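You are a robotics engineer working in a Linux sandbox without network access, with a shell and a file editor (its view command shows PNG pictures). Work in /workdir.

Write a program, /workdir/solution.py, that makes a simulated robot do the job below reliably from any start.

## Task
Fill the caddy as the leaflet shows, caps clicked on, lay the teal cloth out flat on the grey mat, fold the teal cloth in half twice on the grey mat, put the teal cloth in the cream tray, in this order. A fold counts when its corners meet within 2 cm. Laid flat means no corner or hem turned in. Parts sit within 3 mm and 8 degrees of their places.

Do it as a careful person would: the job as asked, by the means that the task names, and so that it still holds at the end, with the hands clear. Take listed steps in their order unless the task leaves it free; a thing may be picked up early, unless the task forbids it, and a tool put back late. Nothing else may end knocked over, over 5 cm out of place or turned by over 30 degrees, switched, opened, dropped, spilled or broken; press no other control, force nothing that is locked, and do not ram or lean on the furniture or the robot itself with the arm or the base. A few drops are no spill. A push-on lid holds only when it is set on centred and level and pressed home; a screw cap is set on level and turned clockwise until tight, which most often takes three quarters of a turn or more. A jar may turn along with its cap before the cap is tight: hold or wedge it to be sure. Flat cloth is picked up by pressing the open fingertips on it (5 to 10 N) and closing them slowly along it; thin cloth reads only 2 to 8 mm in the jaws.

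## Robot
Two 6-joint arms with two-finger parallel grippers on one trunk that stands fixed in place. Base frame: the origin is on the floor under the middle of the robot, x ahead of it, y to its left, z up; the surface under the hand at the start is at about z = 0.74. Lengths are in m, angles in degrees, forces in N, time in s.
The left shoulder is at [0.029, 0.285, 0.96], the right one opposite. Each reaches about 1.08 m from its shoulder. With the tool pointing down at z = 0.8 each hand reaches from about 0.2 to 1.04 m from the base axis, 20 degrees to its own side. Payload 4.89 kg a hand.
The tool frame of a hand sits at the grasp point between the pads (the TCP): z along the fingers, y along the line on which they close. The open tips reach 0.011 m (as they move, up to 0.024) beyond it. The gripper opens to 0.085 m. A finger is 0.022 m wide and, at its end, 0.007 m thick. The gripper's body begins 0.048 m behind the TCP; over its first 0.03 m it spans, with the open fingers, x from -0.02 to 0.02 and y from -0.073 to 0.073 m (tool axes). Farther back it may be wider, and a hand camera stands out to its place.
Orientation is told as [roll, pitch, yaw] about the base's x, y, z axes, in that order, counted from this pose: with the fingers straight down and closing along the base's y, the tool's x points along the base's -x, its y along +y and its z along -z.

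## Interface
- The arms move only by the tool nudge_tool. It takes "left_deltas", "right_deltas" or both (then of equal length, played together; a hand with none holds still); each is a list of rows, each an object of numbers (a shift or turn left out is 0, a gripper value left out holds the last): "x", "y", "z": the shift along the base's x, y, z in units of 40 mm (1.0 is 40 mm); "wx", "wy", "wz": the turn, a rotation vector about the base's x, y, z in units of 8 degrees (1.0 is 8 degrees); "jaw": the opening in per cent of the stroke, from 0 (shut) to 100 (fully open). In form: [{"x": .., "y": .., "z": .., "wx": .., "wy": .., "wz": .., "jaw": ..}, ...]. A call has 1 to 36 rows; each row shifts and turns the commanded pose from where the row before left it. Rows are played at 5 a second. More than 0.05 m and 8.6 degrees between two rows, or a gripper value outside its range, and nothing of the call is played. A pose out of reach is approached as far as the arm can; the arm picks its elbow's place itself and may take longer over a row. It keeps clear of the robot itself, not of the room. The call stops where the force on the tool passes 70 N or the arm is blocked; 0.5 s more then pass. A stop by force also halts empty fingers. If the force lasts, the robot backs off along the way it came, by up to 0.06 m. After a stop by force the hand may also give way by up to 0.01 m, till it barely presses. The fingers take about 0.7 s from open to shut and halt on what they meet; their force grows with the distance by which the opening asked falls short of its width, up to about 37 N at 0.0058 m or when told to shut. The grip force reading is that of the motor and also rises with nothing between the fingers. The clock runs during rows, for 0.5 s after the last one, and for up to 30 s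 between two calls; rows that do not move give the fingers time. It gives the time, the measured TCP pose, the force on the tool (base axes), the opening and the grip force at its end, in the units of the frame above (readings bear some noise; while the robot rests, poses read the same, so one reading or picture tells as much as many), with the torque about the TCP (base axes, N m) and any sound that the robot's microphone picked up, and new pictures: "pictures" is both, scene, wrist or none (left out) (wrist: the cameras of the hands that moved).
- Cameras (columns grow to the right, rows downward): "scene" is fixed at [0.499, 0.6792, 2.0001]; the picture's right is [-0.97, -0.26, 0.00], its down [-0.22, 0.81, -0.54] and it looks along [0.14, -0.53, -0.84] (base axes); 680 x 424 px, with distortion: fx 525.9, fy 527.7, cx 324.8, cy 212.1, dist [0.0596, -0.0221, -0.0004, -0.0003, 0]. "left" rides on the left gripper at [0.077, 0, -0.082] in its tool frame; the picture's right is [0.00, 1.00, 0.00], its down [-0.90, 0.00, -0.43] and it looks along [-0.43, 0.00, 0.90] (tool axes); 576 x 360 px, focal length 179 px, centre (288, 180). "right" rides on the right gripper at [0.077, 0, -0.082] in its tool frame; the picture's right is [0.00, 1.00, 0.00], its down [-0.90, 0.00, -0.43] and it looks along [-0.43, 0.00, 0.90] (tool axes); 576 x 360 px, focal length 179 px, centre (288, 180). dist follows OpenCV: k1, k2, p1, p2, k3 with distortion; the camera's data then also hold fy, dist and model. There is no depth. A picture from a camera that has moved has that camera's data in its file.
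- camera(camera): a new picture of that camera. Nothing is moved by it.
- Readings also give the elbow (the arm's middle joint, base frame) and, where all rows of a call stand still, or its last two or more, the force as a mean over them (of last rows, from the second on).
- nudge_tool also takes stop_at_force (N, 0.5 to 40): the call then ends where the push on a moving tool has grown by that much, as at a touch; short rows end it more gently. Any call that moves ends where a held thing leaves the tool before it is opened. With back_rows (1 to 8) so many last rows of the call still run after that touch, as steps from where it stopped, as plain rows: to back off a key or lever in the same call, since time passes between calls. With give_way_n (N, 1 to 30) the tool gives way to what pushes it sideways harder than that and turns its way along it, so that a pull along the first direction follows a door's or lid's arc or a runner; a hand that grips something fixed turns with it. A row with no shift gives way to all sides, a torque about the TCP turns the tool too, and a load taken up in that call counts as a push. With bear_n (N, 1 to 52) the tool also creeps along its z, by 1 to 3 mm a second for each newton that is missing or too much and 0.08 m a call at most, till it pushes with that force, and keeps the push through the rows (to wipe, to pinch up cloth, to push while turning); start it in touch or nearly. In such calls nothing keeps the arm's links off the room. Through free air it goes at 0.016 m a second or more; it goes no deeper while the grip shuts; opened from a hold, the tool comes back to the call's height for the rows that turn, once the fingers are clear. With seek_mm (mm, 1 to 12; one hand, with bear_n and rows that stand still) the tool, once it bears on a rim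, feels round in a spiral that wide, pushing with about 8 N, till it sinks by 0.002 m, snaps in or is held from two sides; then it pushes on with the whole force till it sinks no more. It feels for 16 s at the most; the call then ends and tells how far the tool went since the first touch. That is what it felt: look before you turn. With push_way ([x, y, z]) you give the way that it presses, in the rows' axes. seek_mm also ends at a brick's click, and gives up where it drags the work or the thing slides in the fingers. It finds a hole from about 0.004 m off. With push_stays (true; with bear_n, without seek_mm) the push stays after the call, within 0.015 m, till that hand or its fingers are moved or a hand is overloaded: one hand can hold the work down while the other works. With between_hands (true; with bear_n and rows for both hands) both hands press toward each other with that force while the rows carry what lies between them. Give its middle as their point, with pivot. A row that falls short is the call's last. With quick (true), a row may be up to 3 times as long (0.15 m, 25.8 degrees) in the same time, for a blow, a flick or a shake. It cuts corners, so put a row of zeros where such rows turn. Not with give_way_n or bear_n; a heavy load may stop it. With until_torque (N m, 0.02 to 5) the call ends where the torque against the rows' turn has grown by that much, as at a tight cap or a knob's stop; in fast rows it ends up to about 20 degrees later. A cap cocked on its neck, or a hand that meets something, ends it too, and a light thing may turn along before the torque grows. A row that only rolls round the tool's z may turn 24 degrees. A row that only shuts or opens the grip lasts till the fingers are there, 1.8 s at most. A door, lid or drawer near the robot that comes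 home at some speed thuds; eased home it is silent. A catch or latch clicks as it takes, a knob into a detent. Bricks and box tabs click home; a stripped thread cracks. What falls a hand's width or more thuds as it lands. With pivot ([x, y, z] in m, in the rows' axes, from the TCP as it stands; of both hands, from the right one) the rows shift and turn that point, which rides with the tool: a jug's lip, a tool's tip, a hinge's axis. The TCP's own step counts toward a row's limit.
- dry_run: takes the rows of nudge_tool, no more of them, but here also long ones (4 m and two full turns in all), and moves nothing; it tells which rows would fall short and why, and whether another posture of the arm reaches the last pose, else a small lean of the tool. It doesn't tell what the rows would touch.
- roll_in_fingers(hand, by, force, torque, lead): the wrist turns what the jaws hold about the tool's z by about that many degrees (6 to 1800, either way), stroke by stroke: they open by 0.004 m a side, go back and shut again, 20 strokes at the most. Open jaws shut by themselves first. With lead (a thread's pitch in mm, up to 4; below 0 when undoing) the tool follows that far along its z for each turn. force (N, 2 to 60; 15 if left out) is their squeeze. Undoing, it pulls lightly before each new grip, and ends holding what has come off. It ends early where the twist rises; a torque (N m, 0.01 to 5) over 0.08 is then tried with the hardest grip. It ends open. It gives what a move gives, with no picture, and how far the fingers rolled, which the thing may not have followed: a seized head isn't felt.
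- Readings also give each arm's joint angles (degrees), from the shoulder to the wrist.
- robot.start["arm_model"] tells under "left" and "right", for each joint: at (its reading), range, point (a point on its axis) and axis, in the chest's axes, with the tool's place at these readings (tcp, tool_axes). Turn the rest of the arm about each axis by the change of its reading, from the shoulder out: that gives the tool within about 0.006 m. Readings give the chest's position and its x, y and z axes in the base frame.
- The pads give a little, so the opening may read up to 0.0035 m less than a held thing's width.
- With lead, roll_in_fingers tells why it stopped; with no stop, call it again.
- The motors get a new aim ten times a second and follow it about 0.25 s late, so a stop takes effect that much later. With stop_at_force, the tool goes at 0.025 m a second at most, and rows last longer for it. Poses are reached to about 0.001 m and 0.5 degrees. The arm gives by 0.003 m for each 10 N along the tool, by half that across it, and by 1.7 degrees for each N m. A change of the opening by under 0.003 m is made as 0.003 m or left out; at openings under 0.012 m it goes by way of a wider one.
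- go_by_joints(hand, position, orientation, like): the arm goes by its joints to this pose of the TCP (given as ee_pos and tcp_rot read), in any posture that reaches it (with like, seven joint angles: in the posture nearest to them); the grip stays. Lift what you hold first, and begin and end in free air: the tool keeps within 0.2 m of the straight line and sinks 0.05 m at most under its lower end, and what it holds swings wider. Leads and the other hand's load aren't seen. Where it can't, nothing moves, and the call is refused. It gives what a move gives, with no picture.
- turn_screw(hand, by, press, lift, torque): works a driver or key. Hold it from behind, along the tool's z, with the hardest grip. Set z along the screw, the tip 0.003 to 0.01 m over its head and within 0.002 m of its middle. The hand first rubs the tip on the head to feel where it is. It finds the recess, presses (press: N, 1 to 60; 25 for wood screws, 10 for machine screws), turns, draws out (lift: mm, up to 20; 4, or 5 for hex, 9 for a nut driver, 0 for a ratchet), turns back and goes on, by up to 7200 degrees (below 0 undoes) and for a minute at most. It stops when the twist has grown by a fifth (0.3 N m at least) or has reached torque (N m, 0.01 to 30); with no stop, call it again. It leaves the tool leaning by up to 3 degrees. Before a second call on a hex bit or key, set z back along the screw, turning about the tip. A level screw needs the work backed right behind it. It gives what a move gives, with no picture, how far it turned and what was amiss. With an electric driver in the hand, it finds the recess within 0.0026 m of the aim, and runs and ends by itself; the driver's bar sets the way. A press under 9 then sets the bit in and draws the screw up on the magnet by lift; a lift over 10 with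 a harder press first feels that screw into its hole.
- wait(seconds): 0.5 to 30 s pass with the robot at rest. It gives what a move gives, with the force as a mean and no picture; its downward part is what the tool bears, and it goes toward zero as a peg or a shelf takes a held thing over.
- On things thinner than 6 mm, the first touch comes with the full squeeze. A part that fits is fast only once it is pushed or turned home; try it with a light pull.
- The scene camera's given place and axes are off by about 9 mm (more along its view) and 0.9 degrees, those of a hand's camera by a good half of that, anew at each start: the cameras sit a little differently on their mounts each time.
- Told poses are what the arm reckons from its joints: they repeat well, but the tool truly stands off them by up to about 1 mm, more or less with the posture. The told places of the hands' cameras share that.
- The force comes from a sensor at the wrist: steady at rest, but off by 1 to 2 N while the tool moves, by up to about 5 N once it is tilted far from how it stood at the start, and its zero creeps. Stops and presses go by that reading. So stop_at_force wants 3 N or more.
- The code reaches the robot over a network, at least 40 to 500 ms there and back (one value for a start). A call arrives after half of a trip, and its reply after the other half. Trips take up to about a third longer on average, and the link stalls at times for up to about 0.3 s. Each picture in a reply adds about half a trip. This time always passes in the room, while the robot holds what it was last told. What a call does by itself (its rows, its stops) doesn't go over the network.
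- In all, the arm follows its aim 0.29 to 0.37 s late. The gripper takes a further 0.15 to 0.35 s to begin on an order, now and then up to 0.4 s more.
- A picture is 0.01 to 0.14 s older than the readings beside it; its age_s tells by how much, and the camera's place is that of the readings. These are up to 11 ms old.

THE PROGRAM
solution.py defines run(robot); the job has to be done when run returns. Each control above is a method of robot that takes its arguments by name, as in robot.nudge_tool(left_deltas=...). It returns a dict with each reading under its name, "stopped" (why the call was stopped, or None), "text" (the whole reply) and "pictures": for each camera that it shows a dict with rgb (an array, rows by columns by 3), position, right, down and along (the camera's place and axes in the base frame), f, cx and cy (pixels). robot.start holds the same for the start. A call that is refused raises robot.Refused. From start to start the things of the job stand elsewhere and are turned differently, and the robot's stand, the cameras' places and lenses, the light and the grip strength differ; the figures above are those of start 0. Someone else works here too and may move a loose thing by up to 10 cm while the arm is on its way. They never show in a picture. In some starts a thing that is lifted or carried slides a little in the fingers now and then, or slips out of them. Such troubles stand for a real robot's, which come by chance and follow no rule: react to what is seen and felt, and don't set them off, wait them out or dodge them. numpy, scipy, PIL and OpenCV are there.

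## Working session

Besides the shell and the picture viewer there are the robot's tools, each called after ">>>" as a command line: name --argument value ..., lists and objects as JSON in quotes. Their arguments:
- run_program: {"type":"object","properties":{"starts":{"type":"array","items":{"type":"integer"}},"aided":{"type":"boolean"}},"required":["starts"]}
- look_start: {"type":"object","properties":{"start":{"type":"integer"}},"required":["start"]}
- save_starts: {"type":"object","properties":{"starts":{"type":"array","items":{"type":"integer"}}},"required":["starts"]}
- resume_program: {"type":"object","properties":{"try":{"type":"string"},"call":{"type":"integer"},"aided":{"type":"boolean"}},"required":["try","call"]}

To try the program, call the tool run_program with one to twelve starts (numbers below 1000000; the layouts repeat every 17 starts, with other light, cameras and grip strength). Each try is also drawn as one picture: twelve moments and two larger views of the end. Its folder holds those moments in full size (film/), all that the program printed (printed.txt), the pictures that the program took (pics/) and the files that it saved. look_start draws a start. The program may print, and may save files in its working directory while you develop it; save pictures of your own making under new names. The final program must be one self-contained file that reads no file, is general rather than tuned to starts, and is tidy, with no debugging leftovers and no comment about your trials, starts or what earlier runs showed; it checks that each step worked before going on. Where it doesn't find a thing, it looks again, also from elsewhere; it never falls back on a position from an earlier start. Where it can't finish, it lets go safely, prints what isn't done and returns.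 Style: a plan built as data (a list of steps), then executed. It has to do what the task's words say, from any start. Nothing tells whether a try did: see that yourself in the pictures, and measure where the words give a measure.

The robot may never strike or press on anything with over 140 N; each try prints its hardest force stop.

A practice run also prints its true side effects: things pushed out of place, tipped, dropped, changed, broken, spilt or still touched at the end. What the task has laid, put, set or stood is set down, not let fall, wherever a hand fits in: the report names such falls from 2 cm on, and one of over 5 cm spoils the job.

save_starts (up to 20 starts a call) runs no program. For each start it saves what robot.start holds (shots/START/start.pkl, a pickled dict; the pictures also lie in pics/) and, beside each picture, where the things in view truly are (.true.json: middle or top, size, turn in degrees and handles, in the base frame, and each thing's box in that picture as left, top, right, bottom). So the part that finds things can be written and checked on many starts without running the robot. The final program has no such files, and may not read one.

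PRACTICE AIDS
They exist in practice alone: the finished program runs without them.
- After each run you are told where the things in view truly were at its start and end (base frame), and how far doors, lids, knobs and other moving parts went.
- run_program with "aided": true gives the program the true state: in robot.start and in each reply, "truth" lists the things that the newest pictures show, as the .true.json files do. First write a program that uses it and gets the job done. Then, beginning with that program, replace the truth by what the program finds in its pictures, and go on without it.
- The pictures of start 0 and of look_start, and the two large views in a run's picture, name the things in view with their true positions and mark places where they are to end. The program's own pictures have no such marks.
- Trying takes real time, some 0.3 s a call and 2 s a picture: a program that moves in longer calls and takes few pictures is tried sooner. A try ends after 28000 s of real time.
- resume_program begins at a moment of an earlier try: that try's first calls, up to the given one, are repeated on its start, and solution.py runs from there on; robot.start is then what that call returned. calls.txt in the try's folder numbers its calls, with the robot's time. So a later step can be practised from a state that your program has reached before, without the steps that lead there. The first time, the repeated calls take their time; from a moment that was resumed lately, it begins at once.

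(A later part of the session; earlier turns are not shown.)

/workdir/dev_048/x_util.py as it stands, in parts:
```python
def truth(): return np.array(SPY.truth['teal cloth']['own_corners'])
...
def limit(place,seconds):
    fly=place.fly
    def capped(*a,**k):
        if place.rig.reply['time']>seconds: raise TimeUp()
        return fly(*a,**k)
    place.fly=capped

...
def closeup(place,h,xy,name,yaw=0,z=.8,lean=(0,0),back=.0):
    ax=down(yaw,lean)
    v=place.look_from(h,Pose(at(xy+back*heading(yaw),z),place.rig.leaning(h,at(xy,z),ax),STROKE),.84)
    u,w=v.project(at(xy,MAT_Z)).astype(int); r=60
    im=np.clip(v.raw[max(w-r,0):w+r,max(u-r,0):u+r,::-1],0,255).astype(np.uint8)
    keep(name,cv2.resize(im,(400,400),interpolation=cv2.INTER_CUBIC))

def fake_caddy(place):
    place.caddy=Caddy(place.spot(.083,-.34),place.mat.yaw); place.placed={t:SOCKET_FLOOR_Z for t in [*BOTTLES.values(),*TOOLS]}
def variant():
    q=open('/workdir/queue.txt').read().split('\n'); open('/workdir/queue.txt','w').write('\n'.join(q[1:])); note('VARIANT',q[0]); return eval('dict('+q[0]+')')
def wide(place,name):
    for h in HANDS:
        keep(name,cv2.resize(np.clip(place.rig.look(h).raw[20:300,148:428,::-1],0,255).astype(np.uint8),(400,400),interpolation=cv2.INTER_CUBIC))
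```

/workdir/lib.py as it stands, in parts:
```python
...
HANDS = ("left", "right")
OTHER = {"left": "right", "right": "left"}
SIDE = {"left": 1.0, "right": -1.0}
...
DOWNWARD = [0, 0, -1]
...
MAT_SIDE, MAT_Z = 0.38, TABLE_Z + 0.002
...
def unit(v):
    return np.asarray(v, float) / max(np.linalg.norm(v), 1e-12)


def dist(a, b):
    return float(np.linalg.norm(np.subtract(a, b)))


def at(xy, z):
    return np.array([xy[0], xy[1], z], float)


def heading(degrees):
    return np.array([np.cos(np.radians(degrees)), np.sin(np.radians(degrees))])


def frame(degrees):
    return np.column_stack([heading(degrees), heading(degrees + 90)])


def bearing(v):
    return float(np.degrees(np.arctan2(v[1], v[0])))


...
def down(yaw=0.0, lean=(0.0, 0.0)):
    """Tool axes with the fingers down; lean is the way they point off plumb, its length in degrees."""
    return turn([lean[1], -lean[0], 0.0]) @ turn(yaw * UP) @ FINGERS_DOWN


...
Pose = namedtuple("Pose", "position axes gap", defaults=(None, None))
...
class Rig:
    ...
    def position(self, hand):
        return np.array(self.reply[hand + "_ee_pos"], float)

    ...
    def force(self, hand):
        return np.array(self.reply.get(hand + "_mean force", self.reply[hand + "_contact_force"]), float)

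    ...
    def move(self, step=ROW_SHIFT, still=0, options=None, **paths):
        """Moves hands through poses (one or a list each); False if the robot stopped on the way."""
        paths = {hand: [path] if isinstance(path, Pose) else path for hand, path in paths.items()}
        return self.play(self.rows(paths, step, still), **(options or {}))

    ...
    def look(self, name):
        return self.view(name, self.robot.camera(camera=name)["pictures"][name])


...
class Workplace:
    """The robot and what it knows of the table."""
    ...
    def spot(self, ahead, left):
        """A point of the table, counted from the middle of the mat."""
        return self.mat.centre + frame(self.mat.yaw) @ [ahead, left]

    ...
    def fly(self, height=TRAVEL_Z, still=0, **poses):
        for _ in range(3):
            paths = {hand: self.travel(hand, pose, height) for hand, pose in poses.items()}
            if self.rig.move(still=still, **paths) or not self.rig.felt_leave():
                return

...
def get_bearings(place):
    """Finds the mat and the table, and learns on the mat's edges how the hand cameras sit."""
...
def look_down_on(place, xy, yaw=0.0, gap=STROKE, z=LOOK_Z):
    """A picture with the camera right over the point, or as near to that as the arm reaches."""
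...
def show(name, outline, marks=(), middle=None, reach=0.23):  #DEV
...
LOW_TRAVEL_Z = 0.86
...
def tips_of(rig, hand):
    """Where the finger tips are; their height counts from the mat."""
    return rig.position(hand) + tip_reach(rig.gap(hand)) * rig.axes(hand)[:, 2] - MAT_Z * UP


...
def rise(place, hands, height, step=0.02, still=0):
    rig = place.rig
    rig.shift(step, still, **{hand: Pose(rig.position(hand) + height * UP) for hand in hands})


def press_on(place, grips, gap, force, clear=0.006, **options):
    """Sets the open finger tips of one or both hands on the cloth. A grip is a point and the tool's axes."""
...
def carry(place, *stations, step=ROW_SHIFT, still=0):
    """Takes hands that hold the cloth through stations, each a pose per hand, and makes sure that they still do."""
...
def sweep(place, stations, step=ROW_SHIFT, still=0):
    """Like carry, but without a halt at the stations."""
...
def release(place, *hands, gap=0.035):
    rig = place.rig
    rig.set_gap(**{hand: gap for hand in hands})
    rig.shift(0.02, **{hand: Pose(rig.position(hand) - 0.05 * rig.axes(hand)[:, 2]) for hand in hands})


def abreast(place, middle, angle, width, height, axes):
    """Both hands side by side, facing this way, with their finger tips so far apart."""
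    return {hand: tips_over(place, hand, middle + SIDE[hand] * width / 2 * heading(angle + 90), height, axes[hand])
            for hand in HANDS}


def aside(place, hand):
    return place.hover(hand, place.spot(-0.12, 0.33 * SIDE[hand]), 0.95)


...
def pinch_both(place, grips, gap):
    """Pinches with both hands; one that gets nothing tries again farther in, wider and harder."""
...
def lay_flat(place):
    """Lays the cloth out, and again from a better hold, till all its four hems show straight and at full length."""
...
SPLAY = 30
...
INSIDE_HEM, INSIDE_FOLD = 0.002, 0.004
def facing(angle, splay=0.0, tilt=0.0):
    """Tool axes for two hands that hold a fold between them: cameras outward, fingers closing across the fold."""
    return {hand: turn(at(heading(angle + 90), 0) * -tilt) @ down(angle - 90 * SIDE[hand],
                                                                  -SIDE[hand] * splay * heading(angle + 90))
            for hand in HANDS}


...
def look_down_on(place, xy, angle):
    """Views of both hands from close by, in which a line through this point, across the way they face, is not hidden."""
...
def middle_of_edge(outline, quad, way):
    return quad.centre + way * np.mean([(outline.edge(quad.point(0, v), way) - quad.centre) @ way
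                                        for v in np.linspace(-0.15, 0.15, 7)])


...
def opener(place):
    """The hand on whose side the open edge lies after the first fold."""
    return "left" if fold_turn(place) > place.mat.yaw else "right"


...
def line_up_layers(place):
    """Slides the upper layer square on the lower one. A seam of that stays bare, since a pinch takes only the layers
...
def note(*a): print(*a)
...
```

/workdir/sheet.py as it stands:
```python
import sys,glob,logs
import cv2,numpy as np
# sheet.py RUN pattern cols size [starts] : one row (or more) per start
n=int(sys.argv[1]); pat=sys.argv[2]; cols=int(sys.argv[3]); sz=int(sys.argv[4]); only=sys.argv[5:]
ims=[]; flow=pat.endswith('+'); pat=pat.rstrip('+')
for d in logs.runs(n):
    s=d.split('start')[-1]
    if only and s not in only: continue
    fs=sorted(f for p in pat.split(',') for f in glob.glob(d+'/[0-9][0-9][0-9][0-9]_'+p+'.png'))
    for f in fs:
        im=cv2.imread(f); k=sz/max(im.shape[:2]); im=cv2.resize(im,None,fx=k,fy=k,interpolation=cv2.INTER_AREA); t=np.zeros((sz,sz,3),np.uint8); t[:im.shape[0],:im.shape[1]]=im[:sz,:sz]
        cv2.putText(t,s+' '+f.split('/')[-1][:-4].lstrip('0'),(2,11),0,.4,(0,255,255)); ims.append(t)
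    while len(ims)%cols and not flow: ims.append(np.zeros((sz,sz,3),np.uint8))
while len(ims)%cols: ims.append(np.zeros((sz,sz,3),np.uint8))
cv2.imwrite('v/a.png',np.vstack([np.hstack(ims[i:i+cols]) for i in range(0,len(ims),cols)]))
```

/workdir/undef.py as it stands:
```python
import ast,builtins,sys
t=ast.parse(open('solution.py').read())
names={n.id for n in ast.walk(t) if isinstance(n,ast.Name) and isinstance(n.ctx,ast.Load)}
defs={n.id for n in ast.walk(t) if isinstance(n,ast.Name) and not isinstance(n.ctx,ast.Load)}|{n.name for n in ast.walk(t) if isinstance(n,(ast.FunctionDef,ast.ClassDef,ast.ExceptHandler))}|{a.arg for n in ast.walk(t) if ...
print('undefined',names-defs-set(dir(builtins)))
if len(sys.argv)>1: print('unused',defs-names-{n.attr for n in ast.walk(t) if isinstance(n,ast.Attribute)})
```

View /workdir/v/a.png

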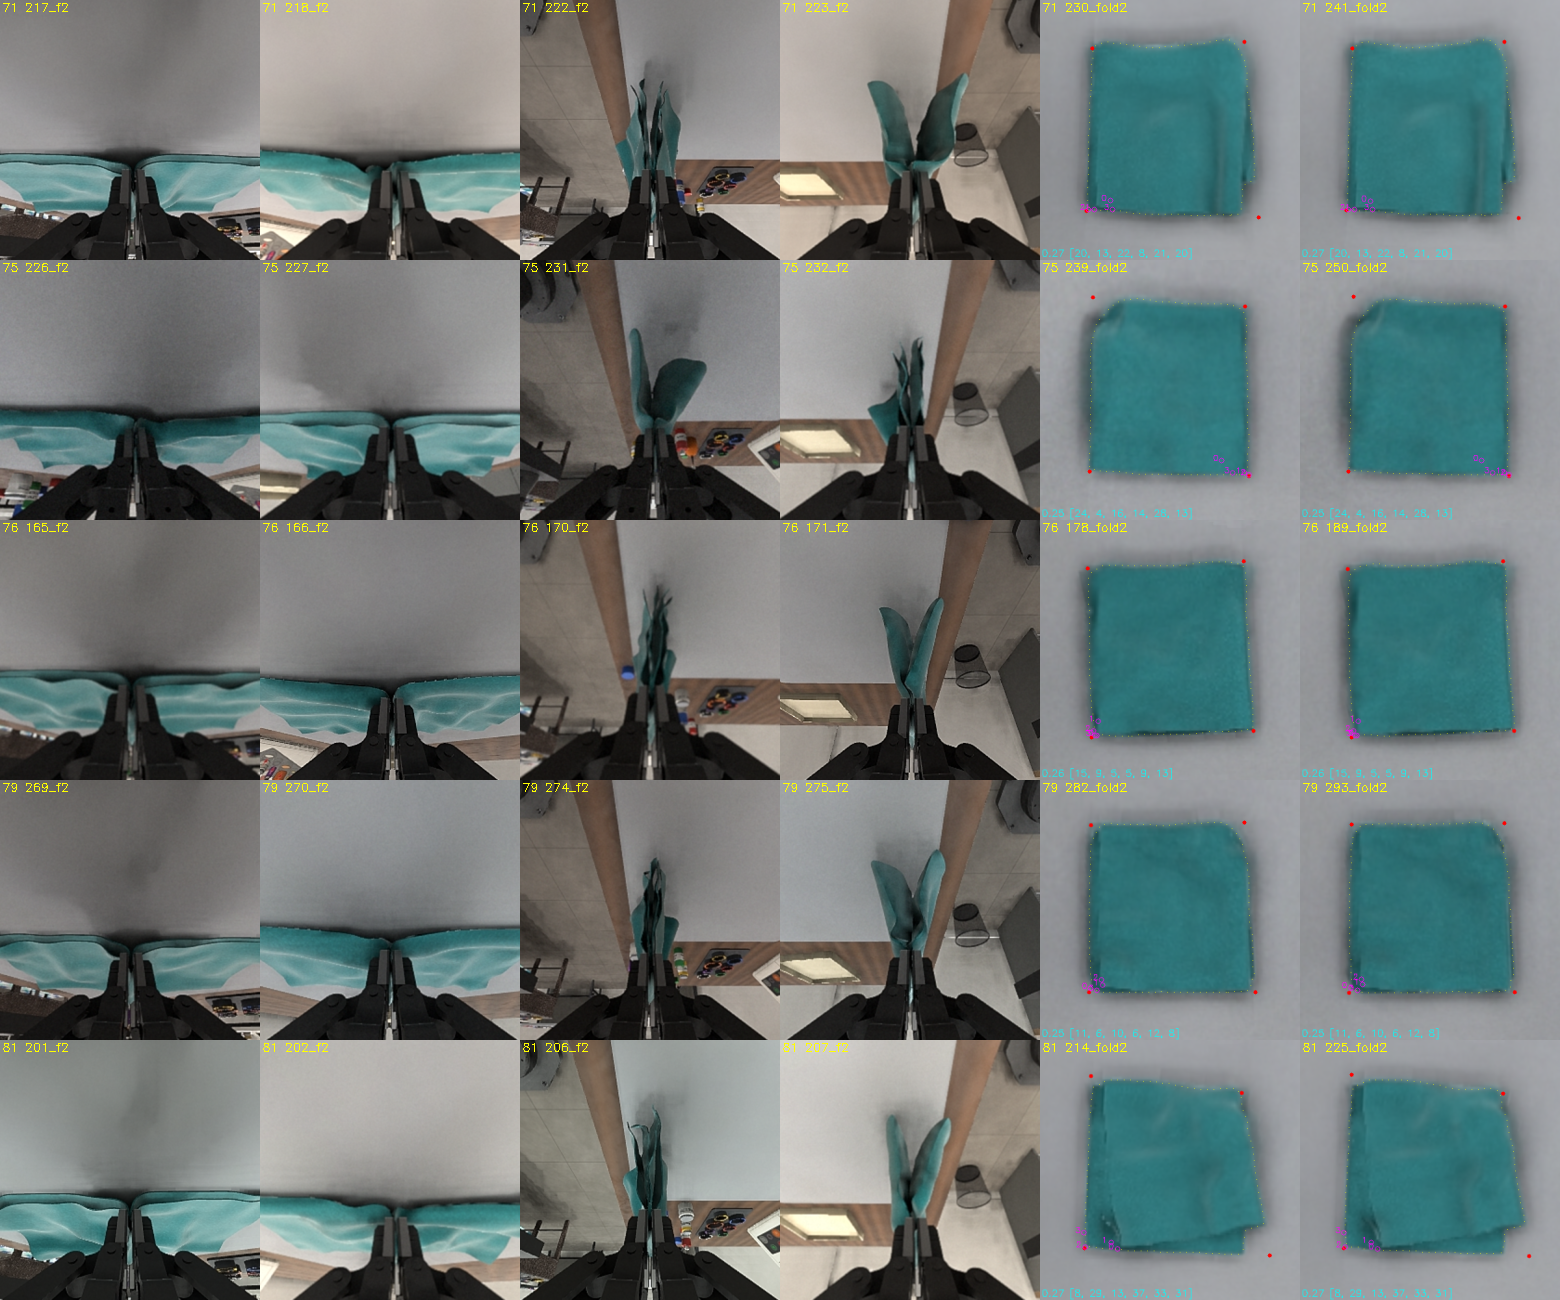

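```bash
cd /workdir && ls -la --time-style=full-iso dev/x_*.py | awk '{print $7,$9}' | cut -c1-5,19- | sort | tr '\n' ' '; for f in x_c3 x_c4 x_c5 x_c6 x_f1 x_f2 x_f3; do echo "#### $f"; cat dev/$f.py; done | cut -c1-220
```

```text
00:27 dev/x_cal.py 00:46 dev/x_c1.py 00:57 dev/x_c2.py 01:06 dev/x_c3.py 01:15 dev/x_c4.py 01:42 dev/x_c6.py 01:45 dev/x_c5.py 01:57 dev/x_c7.py 02:03 dev/x_f2.py 02:10 dev/x_f3.py 02:14 dev/x_f1.py 02:19 dev/x_s1.py 04:05 dev/x_p1.py 04:31 dev/x_f4.py 04:44 dev/x_f5.py 05:17 dev/x_i1.py 05:21 dev/x_i2.py 05:29 dev/x_s2.py 06:40 dev/x_f6.py 07:29 dev/x_caddy.py 07:53 dev/x_all.py 09:10 dev/x_d1.py 09:15 dev/x_g1.py 09:24 dev/x_util.py 10:01 dev/x_g2.py #### x_c3
def overview(place,name,hand='left'):
    rig=place.rig
    rig.go(OTHER[hand],*place.travel(OTHER[hand],place.parked(OTHER[hand])))
    view=look_over(place,hand,place.spot(-.04,0),.98)
    o=see_cloth(place,[view],place.spot(0,0)); note(name,o.area,SPY.truth['teal cloth'])
    show(name,view,o,[],place.spot(0,0))
    return o
def corners(o): return {(a,b):o.end(unit([a,b]),.01) for a in (1,-1) for b in (1,-1)}
def run(robot):
    place=resume(robot,'008_start7'); rig=place.rig
    o=overview(place,'before','right'); c=corners(o)
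    for way,mode in ((1,'bis'),(-1,'x'),(1,'y')):
        rig.move(**{h:place.travel(h,place.hover(h,place.spot(0.0,.17*SIDE[h]),.9)) for h in HANDS})
        spots={}
        for h in HANDS:
            t=c[way,int(SIDE[h])]
            if mode=='bis': spots[h]=t.xy+.03*t.inward; yaw=closing_along(t.inward)
            if mode=='x': spots[h]=t.xy+[-.022*way,-.014*SIDE[h]]; yaw=-90*SIDE[h]
            if mode=='y': spots[h]=t.xy+[-.014*way,-.022*SIDE[h]]; yaw=0
            note('gap',pinch(place,h,spots[h],yaw,gap=.026))
        w=dist(*spots.values())
        def both(x,h,w=w): return {hd:holding(place,hd,place.spot(x,w/2*SIDE[hd]),h,yaw_of(rig,hd)) for hd in HANDS}
        rig.move(**both(0.0,.2)); rig.move(**both(-.13*way,.32),still=3); note(rig.force('left'),rig.force('right'))
        rig.look('scene')
        rig.move(.02,**both(-.13*way,.27)); rig.move(.02,**both(.06*way,.07));rig.move(.02,**both(.12*way,.02)); rig.move(.02,**both(.125*way,.008),still=2)
        rig.look('scene')
        release(place,'right','left',gap=.03)
        o=overview(place,mode); c=corners(o)
#### x_c4
import os
def trial(place,hand,xy,yaw,gap,force,name,steps=8,undo=True):
    rig=place.rig; axes=down(yaw)
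    def tips_at(z): return at(xy, z) - tip_reach(gap) * axes[:, 2]
    rig.go(hand, Pose(tips_at(0.8), axes, gap), Pose(tips_at(MAT_Z + 0.012)), still=1)
    rig.go(hand, Pose(tips_at(TABLE_Z - 0.01)), step=0.004, stop_at_force=4)
    t0=rig.reply['time']
    if steps==1:
        rig.play({hand: [{}] * 3}, bear_n=force, push_way=[0, 0, -1]); rig.play({hand:[{'jaw':0.0}]})
    else:
        closing = [{"jaw": float(100 * g / STROKE)} for g in np.linspace(gap, 0, steps)[1:]]
        rig.play({hand: [{}] * 3 + closing + [{}] * 3}, bear_n=force, push_way=[0, 0, -1])
    a=(rig.gap(hand),rig.reply[hand+'_grasp_force'],round(rig.force(hand)[2],1),round(rig.reply['time']-t0,1))
    rig.go(hand, Pose(rig.position(hand) + 0.03 * UP), step=0.01, still=1)
    b=(rig.gap(hand),rig.reply[hand+'_grasp_force'])
    v=rig.look(hand); im1=np.clip(v.raw[130:330,188:388,::-1],0,255).astype(np.uint8)
    rig.go(hand, Pose(tips_at(MAT_Z + 0.008)), step=0.01)
    rig.go(hand, Pose(tips_at(TABLE_Z - 0.01)), step=0.004, stop_at_force=3)
    rig.play({hand:[{'jaw':100*(gap+.004)/STROKE}]})
    rig.go(hand, Pose(tips_at(0.8)),step=.02); 
    v=rig.look(hand)
    g=Grid(xy-.07,xy+.07,.0007); im2=np.clip(v.sample(g.pixels(v,CLOTH_Z)),0,255).astype(np.uint8)[::-1,::-1,::-1][:200,:200]
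    im=np.vstack([im1,im2]).copy(); cv2.putText(im,f'{name} g{gap*1000:.0f} f{force} {b[0]*1000:.1f}',(2,195),0,.45,(0,255,255))
    keep('t',im); note('TRIAL',name,yaw,gap,force,steps,a,b)
def run(robot):
    k=0
    while True:
        try: os.mkdir(f'/tmp/var_c4_{k}'); break
        except FileExistsError: k+=1
    note('variant',k)
    place=resume(robot,'008_start7'); rig=place.rig; rng=np.random.default_rng(k)
    hand='right'
    pts=[(x,y) for x in (.66,.72,.78) for y in (0.0,.07,.15)]
    for i,(gap,force,steps) in enumerate([(g,f,s) for f,s in ([(7,8),(10,8)] if k%2==0 else [(5,8),(7,1)]) for g in (.022,.028,.034,.042,.05,.028,.034)]):
        xy=np.array(pts[(i*4)%9])+rng.uniform(-.012,.012,2)
        trial(place,hand,xy,rng.choice([0,45,-45,85]),gap,force,'in',steps)
#### x_c5
def run(robot):
    place=resume(robot,'008_start7'); rig=place.rig
    o=overview(place,'before','right'); c=corners(o)
    for way,gap,a in ((1,.038,.013),(-1,.038,.013)):
        rig.move(**{h:place.travel(h,place.hover(h,place.spot(0.0,.17*SIDE[h]),.9)) for h in HANDS})
        side=unit(c[way,1].xy-c[way,-1].xy); out=across(side)*-way
        spots={h:c[way,int(SIDE[h])].xy-out*(a+gap/2)-side*SIDE[h]*.014 for h in HANDS}
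        pinch2(place,spots,{h:closing_along(out,-90*SIDE[h]) for h in HANDS},gap)
        for h in HANDS:
            for k in range(2):
                if rig.gap(h)<.0006: pinch2(place,{h:spots[h]-out*.004},{h:closing_along(out,-90*SIDE[h])},gap+.008)
        w=dist(*spots.values())
        def both(x,h,w=w): return {hd:holding(place,hd,place.spot(x,w/2*SIDE[hd]),h,-90*SIDE[hd]) for hd in HANDS}
        rig.move(**both(0.0,.2)); rig.move(**both(-.16*way,.31),still=3); note(rig.force('left'),rig.force('right'))
        rig.move(.02,**both(-.16*way,.24)); rig.move(.02,**both(.03*way,.05));rig.move(.015,**both(.085*way,.016),still=1); handpics(place,'low')
        rig.move(.006,**both(.085*way,.003),still=1)
        rig.play({h:[{}]*4 for h in HANDS},bear_n=5,push_way=[0,0,-1]); handpics(place,'down')
        G=gap+.014
        rig.play({h:[{'x':way*.1}]*3+[{'jaw':100*g/STROKE,'x':way*G/7/2/.04} for g in np.linspace(0,G,8)[1:]]+[{}]*3 for h in HANDS},bear_n=5,push_way=[0,0,-1])
        handpics(place,'open')
        rig.move(.02,**{h:Pose(rig.position(h)+.08*UP) for h in HANDS})
        o=overview(place,'laid'); c=corners(o)
#### x_c6
def run(robot):
    place=resume(robot,'008_start7'); rig=place.rig
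    o=overview(place,'before','right'); c=corners(o)
    for a,b in ((-1,1),(1,1),(-1,-1),(1,-1)):
        hand='left' if b>0 else 'right'; other=OTHER[hand]
        out=unit([a,b]); corner=c[a,b].xy
        anchor=corner-out*.27; 
        yaw=closing_along(out); note("stroke",a,b)
        rig.move(**{other:place.travel(other,holding(place,other,anchor,.03,0)._replace(gap=0.016),.86),hand:place.travel(hand,holding(place,hand,corner-out*.08,.03,yaw)._replace(gap=0.016),.86)})
        rig.move(.01,still=1,**{other:holding(place,other,anchor,.003,0),hand:holding(place,hand,corner-out*.08,.004,yaw)})
        rig.play({other:[{}]*5},bear_n=10,push_way=[0,0,-1],push_stays=True)
        rig.play({hand:[{}]*5},bear_n=2.5,push_way=[0,0,-1])
        rig.go(hand,Pose(rig.position(hand)+at(out*.12,0)),step=.008,bear_n=2.5,push_way=[0,0,-1])
        rig.move(.02,**{h:Pose(rig.position(h)+.08*UP) for h in HANDS})
        o=overview(place,'laid',hand); c=corners(o)
#### x_f1
def run(robot):
    place=resume(robot,'008_start7'); rig=place.rig
    c=cloth_truth(place)[:,:2]
    rig.move(**{h:place.travel(h,place.hover(h,place.spot(-.05,.2*SIDE[h]),.92)) for h in HANDS})
    side=unit(c[1]-c[2]); out=-across(side); ang=bearing(out)
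    mid=(c[1]+c[2])/2-out*.137; w=.25
    pinch2(place,{h:mid+side*w/2*SIDE[h] for h in HANDS},{h:ang-90*SIDE[h] for h in HANDS},.04)
    rig.move(.02,**pair(place,mid,ang,w,.17),still=2)
    ang=50; way=heading(ang); end=place.spot(0,0)-way*.065
    rig.move(.02,**pair(place,end+way*.16,ang,w,.165),still=2)
    rig.move(.015,**pair(place,end+way*.015,ang,w,.03,tilt=20)); rig.move(.01,**pair(place,end,ang,w,.008,tilt=30),still=1)
    rig.set_gap(left=.025,right=.025)
    rig.move(.015,**{h:Pose(rig.position(h)-.06*rig.axes(h)[:,2]) for h in HANDS})
    o=overview(place,'fold')
    mid,a,b,ang=rect(o); note(mid,a,b,ang); side=heading(ang+90); S=25
    spots={'left':mid+side*(edge_at(o,mid,side)-.004-.011*np.cos(np.radians(S))),'right':mid-side*(edge_at(o,mid,-side)-.018)}
    w=dist(*spots.values()); mid=sum(spots.values())/2
    rig.move(**{h:place.travel(h,place.hover(h,mid+side*.15*SIDE[h],.92,ang-90*SIDE[h])) for h in HANDS})
    pinch2(place,spots,{h:ang-90*SIDE[h] for h in HANDS},.046,8,{h:-side*SIDE[h]*S for h in HANDS})
    handpics(place,'pin')
    rig.move(.02,**pair(place,mid,ang,w,.17,S),still=2); scenepic(place,'hang')
    ang=0; way=heading(ang); end=place.spot(0,0)-way*.1
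    rig.move(.02,**pair(place,end+way*.16,ang,w,.16,S),still=2)
    rig.move(.015,**pair(place,end+way*.015,ang,w,.03,S)); rig.move(.01,**pair(place,end,ang,w,.012,S),still=1)
    rig.set_gap(left=.03,right=.03)
    rig.move(.015,**{h:Pose(rig.position(h)-.06*rig.axes(h)[:,2]) for h in HANDS})
    overview(place,'fold')
#### x_f2
def run(robot):
    place=resume(robot,'008_start7'); rig=place.rig
    o=overview(place,'before')
    (cx,cy),(a,b),ang=cv2.minAreaRect((o.points*1000).astype(np.float32)); mid=np.array([cx,cy])/1000
    if a<b: a,b,ang=b,a,ang+90
    ang=wrap(ang,180); note(mid,a,b,ang); w=b/1000-.04; side=heading(ang+90); S=20
    rig.move(**{h:place.travel(h,place.hover(h,mid+side*.15*SIDE[h],.92,ang-90*SIDE[h])) for h in HANDS})
    pinch2(place,{h:mid+side*w/2*SIDE[h] for h in HANDS},{h:ang-90*SIDE[h] for h in HANDS},.046,8,{h:-side*SIDE[h]*S for h in HANDS})
    rig.move(.02,**pair(place,mid,ang,w,.17,S),still=2); scenepic(place,'hang')
    ang=0; way=heading(ang); end=place.spot(0,0)-way*.1
    rig.move(.02,**pair(place,end+way*.16,ang,w,.16,S),still=2)
    rig.move(.015,**pair(place,end+way*.015,ang,w,.03,S,20)); rig.move(.01,**pair(place,end,ang,w,.012,S,30),still=1)
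    scenepic(place,'down')
    rig.set_gap(left=.03,right=.03)
    rig.move(.015,**{h:Pose(rig.position(h)-.06*rig.axes(h)[:,2]) for h in HANDS})
    overview(place,'fold')
#### x_f3
def run(robot):
    place=resume(robot,'008_start7'); rig=place.rig
    mid=np.array([.7286,.0679]); ang=-39.7; side=heading(ang+90); way=heading(ang)
    for s,inner,lean,force,pl in ((.11,.02,0,8,1),(-.1,.02,4,8,1),(0.035,.02,4,16,1),(-.035,.02,0,8,0)):
        h='left'; gap=inner+.012
        pinch2(place,{h:mid+side*(.075+.012-gap/2)+way*s},{h:ang},gap,force,{h:-side*lean},.004,{h:-side*pl})
        rig.go(h,Pose(rig.position(h)+.02*UP),step=.01,still=1)
        keep('pin',cv2.resize(np.clip(rig.look(h).raw[110:260,213:363,::-1],0,255).astype(np.uint8),(300,300)))
        note(SPY.truth['teal cloth']['own_corners'])
        rig.go(h,Pose(rig.position(h)-.028*UP+at(side*.01,0)),step=.01)
        rig.set_gap(left=.03)
        rig.go(h,Pose(rig.position(h)+.06*UP),step=.02)
    overview(place,'fold')
```

```bash
cd /workdir && for f in x_p1 x_f4 x_f5 x_f6 x_d1; do echo "#### $f"; cat dev/$f.py; done | cut -c1-220; grep -l plough runs/*/log.txt; ls -d runs/0[1-3]* | grep -v -E '025|026|037' | tr '\n' ' '; grep -n "MAT_SIDE\|MAT_Z =\|def tip_reach" -A1 dev/[a-e]_*.py | head -30
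```

```text
#### x_p1
def run(robot):
    global CLOTHLOG; CLOTHLOG=False
    place=resume(robot,'026_start0'); rig=place.rig
    o=overview(place); q=Quad(o,60); out=heading(q.yaw); h='left'
    place.fly(right=aside(place,'right'))
    for v,l0,l1,fixed in ((-.8,5,16,1),(.8,10,16,1),(-.27,5,16,0),(.27,16,16,1)):
        o=look_at_cloth(place,h,q.centre)
        g=plough(place,h,o.edge(q.point(0,v),out),out,.044,l0,l1,fixed)
        rise(place,[h],.015,still=1); crop(place,h,'pin',f'{l0} {l1} {fixed} {g}'); note(truth())
        rise(place,[h],-.025); rig.set_gap(left=.03); rise(place,[h],.05)
    status(place,'end')
#### x_f4
RETREAT,INSIDE=0.022,0.003
def run(robot):
    global CLOTHLOG; CLOTHLOG=False
    place=resume(robot,'026_start0'); rig=place.rig
    fold_again(place)
#### x_f5
LEAN,TRAVEL=2,.036
def run(robot):
    global CLOTHLOG; CLOTHLOG=False
    place=resume(robot,'026_start0'); rig=place.rig
    put_in_tray(place)
#### x_f6
def run(robot):
    global CLOTHLOG; CLOTHLOG=False
    place=resume(robot,'026_start0'); rig=place.rig
    fold_once(place); fold_again(place)
#### x_d1

def run(robot):
    place=resume(robot,'044_start48'); rig=place.rig
    quad=Quad(overview(place),place.mat.yaw); c=corner_state(place,'start')
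    k=int(np.argmax(c[:,2])); q=min(quad.corners,key=lambda p:dist(p,c[k,:2])); out=unit(q-quad.centre)
    h='left' if (q-quad.centre)[1]>0 else 'right'; o=OTHER[h]
    note('corner',k,q,c[k],h)
    yaw=closing_along(out)
    place.fly(**{h:aside(place,h)})
    press_on(place,{o:(quad.centre-.03*out,down(closing_along(across(out))))},.06,8,push_stays=True)
    def rel(name):
        c=corner_state(place,name); note('REL',np.round(1000*(c[k,:2]-q)@frame(bearing(out))),np.round(1000*(tips_of(rig,h)[:2]-q)@frame(bearing(out))),rig.gap(h),round(1000*tips_of(rig,h)[2],1))
    for gap,shut in ((.04,.04),(.04,.02),(.04,0.0),(.05,0.0)):
        mid=q-(.007+gap/2)*out
        p=tips_over(place,h,mid-.03*out,.004,down(yaw),gap)
        place.fly(.82,**{h:Pose(p.position+.03*UP,p.axes,gap)})
        rig.go(h,p,tips_over(place,h,mid,.004,down(yaw),gap),step=.008,still=1)
        rig.play({h:[{}]*5},bear_n=7,push_way=DOWNWARD); crop(place,h,'cu','pressed'); rel('pressed')
        if shut<gap:
            rows=[{"jaw":float(100*g/STROKE)} for g in np.linspace(gap,max(shut,.013),5)[1:]]
            rig.play({h:rows},bear_n=7,push_way=DOWNWARD)
            if shut<.013: rig.set_gap(**{h:shut})
            crop(place,h,'cu',f'shut {shut}'); rel(f'held{shut}')
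            rig.play({h:[{"jaw":float(100*g/STROKE)} for g in np.linspace(.013,gap,5)]+[{}]},bear_n=7,push_way=DOWNWARD)
            rig.go(h,Pose(rig.position(h)+at(.015*out,0)),step=.005,bear_n=4,push_way=DOWNWARD)
        rise(place,[h],.04)
        closeup(place,h,q-.02*out,'cu',yaw,.79,back=-.03)
        rel(f'after{shut}')
runs/028_start0/log.txt
runs/010_start7 runs/011_start7 runs/012_start7 runs/013_start7 runs/014_start7 runs/015_start7 runs/016_start7 runs/017_start7 runs/018_start7 runs/019_start7 runs/020_start7 runs/021_start7 runs/022_start7 runs/023_start7 runs/024_start7 runs/027_start0 runs/028_start0 runs/029_start0 runs/030_start0 runs/031_start0 runs/032_start0 runs/033_start0 runs/034_start8 runs/035_start8 runs/036_start8 runs/038_start0 runs/039_start0 dev/a_geom.py:20:MAT_SIDE, MAT_Z = 0.38, TABLE_Z + 0.002
dev/a_geom.py-21-
--
dev/a_geom.py:74:def tip_reach(gap):
dev/a_geom.py-75-    """How far the finger tips stand beyond the TCP at this opening."""
--
dev/b_view.py:200:    centre, yaw, contrast = square_search(grid, total / np.maximum(count, 1), MAT_SIDE, 0.025)
dev/b_view.py-201-    return Square(centre, yaw) if contrast > 0.7 else None
--
dev/b_view.py:206:    values = np.r_[camera.mount, mat.centre, mat.yaw, MAT_SIDE]
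dev/b_view.py-207-    spread = np.r_[[0.006] * 3, [0.8] * 3]
--
dev/b_view.py:223:                                         [0.2 * (v[9] - MAT_SIDE) / 0.001]])
dev/b_view.py-224-
--
dev/b_view.py:234:    inside = lifted(square_outline(values[6:8], values[8], 0.6 * MAT_SIDE, 30, 0)[0], MAT_Z)
dev/b_view.py-235-    greys = np.vstack([v.sample(v.project(inside), v.raw)[v.sees(v.project(inside))] for v in views])
--
dev/d_parts.py:74:    labels, _ = ndimage.label(wood | (np.abs(grid.xy - mat.centre).max(-1) < MAT_SIDE / 2 + 0.02))
dev/d_parts.py-75-    top = (labels == labels[tuple(grid.index(mat.centre).astype(int))]) & (wood > 0)
```

```bash
cd /workdir && grep -E "^#" runs/028_start0/log.txt | cut -c1-200 | head -40; python3 sheet.py 28 'pin,end+' 5 300
```

```text
# 0 Square(centre=array([ 0.7817, -0.035 ]), yaw=np.float64(0.061532123655767317)) (array([-0.2305, -0.6102]), array([0.4601, 0.5801])) [array([-0.0048, -0.003 ,  0.0017,  0.3183, -0.0825,  0.343 ]), 
# 10 press 40.2 [ 1.25 -0.34 -0.13] [0.04, 0.09, 0.04]
# 14 [[ 0.662  0.087  0.75 ]
# 22 press -0.2 [-0.64  1.75  5.46] [0.29, 0.01, 0.07]
# 26 [[ 0.649  0.061  0.775]
# 34 press -0.1 [-0.76  1.12  5.13] [0.21, -0.03, 0.06]
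# 38 [[ 0.665  0.081  0.743]
# 46 press -0.8 [-0.09  1.42  4.7 ] [0.25, -0.04, 0.04]
# 50 [[ 0.694  0.065  0.743]
# 56 TRUE end 0.0388 0.45 [237, 23, 258, 22, 256, 240] [1 4 6 1] 0.77
```

View /workdir/v/a.png

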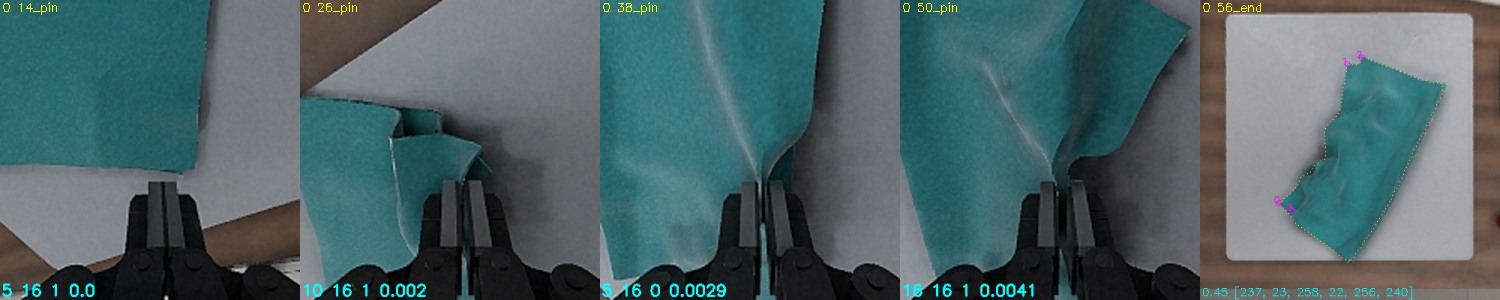

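```bash
cd /workdir && cp -r dev dev_049 && cat >> dev/x_util.py <<'EOF'
class Layers:
    """truth of the four corners, bottom to top, as (ahead, outward, z) from a reference point"""
    def __init__(s,place,quad,first):
        c=truth(); s.place=place; s.side=SIDE[opener(place)]
        ahead=np.argsort(c[:,:2]@heading(first)); top,bottom=ahead[:2],ahead[2:]
        key=lambda k:c[k,:2]@heading(quad.yaw)
        s.order=[*sorted(bottom,key=key),*sorted(top,key=key)[::-1]]; s.ref=np.zeros(2)
    def xy(s): return truth()[s.order][:,:2]
    def say(s,tag,look=True,ref=None):
        if look: s.place.rig.look('scene')
        c=truth()[s.order]; loc=(c[:,:2]-(s.ref if ref is None else ref))@frame(s.place.mat.yaw)*[1,s.side]
        sp=max(dist(a,b) for a in c for b in c)
        note('LAY',f'{tag:7}',' | '.join(f'{1000*a:4.0f} {1000*b:3.0f} {1000*(z-MAT_Z):2.0f}' for (a,b),z in zip(loc,c[:,2])),f' s{1000*sp:.0f}')
EOF
cat > dev/x_h1.py <<'EOF'
def trial(place):
    rig=place.rig; v=variant(); op=opener(place); cl=OTHER[op]
    strip=line_up_layers(place)
    quad,half_finger=strip.quad,0.011*np.cos(np.radians(SPLAY)); out=heading(quad.yaw)
    fold=middle_of_edge(look_down_on(place,quad.centre-0.05*out,quad.yaw)[1],quad,-out)
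    spots={op:strip.hem-(INSIDE_HEM+half_finger)*out,cl:fold+(v['inside']+half_finger)*out}
    first=bearing(spots['left']-spots['right'])-90
    spots={h:spots[h]-0.01*heading(first) for h in HANDS}
    L=Layers(place,quad,first)
    angle=place.mat.yaw; end=place.spot(np.clip(0.87-place.mat.centre[0],0.0,0.04),0.0); way=-heading(angle); splay=SPLAY
    middle,width=sum(spots.values())/2,dist(*spots.values())
    place.fly(LOW_TRAVEL_Z,**abreast(place,middle,first,0.26,0.11,facing(first,splay)))
    pinch_both(place,{h:(spots[h],a) for h,a in facing(first,splay).items()},0.046)
    start=end+0.19*way
    carry(place,abreast(place,middle,first,width,0.175,facing(first,splay)),
          *(abreast(place,middle+s*(start-middle),first+s*(angle-first),width,0.17,facing(first+s*(angle-first),splay)) for s in (0.5,1.0)),step=0.02,still=3)
    def pull(): return (rig.force('right')-rig.force('left'))[:2]@heading(angle+90)/2
    def rel(tag): L.say(tag,ref=tips_of(rig,op)[:2]+[0,SIDE[op]*half_finger])
    def lay(w):
        low=0.008+splay/6000
        st=[abreast(place,end+a*way,angle,w,h,facing(angle,splay,-t)) for a,h,t in ((0.19,0.15,0),(0.125,0.105,0),(0.035,0.03,5),(0.02,low,15),(0.0,low,15))]
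        sweep(place,st[:3],step=0.015); sweep(place,st[3:],step=0.008,still=1)
    def hang_up(w):
        carry(place,abreast(place,end+.06*way,angle,w,0.12,facing(angle,splay)),abreast(place,start,angle,w,0.17,facing(angle,splay)),step=.025,still=3)
    rel('hang'); wide(place,'f2')
    lay(width); rel('laid')
    hang_up(width); slack=pull(); rel('hang'); w=width
    for k in range(5):
        w+=0.003
        carry(place,abreast(place,start,angle,w,0.17,facing(angle,splay)),still=3)
        p=pull()-slack; rel(f'+{3*k+3} {p:.1f}')
        if p>1.5: break
    wide(place,'f2')
    lay(w); rel('laid'); L.ref=tips_of(rig,op)[:2]+[0,SIDE[op]*half_finger]
    release(place,*HANDS,gap=0.026); L.say('free')
    ahead,outward=heading(angle),SIDE[op]*heading(angle+90)
    def views(name):
        c=L.xy(); mid=c[1]+.015*ahead-.073*outward
        vs,o=look_down_on(place,mid,angle); show('pk',o,[],mid+.055*ahead,.11); L.say(name,False)
        place.fly(**{cl:aside(place,cl)}); closeup(place,op,c[1]+.02*ahead-.03*outward,'cu',0,.79,back=.03)
    def slide(grips,gap,shifts,name):
        press_on(place,grips,gap,7)
        rig.move(0.003,2,dict(bear_n=7,push_way=DOWNWARD),**{h:Pose(rig.position(h)+at(s,0)) for h,s in shifts.items()})
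        rise(place,grips,0.03); L.say(name)
    views('look')
    slide({op:(L.xy()[3]+.035*ahead-.068*outward,down(angle))},.07,{op:-.012*ahead},'mid-12')
    slide({op:(L.xy()[3]+.035*ahead-.068*outward,down(angle))},.07,{op:.008*outward},'out+8')
    slide({op:(L.xy()[3]+.045*ahead-.112*outward,facing(angle)[op])},.03,{op:-.008*ahead},'clos-8')
    c=L.xy(); hem=c[2]+.04*unit(L.ref-c[2])
    pts={op:hem-(0.002+half_finger)*outward,cl:hem-(.132-half_finger)*outward}
    place.fly(LOW_TRAVEL_Z,**abreast(place,hem-.07*outward,angle,0.26,0.11,facing(angle,splay)))
    slide({h:(pts[h],facing(angle,splay)[h]) for h in HANDS},.03,{h:-.008*ahead for h in HANDS},'both-8')
    views('look')
def run(robot):
    global CLOTHLOG
    CLOTHLOG=False
    place=Workplace(robot); rig=place.rig
    get_bearings(place); fake_caddy(place); limit(place,520)
    try:
        lay_flat(place); note('DONE lay_flat',rig.reply['time']); del place.fly
        for step in (fold_once,trial):
            step(place); note('DONE',step.__name__,rig.reply['time'])
    except (TimeUp,Lost) as e: note('END',repr(e))
EOF
python3 - <<'EOF'
open('/workdir/queue.txt','w').write('\n'.join(['inside=.004','inside=.011']*8))
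EOF
./mk.sh dev/x_util.py dev/x_h1.py && python3 undef.py
```

```text
undefined set()
```

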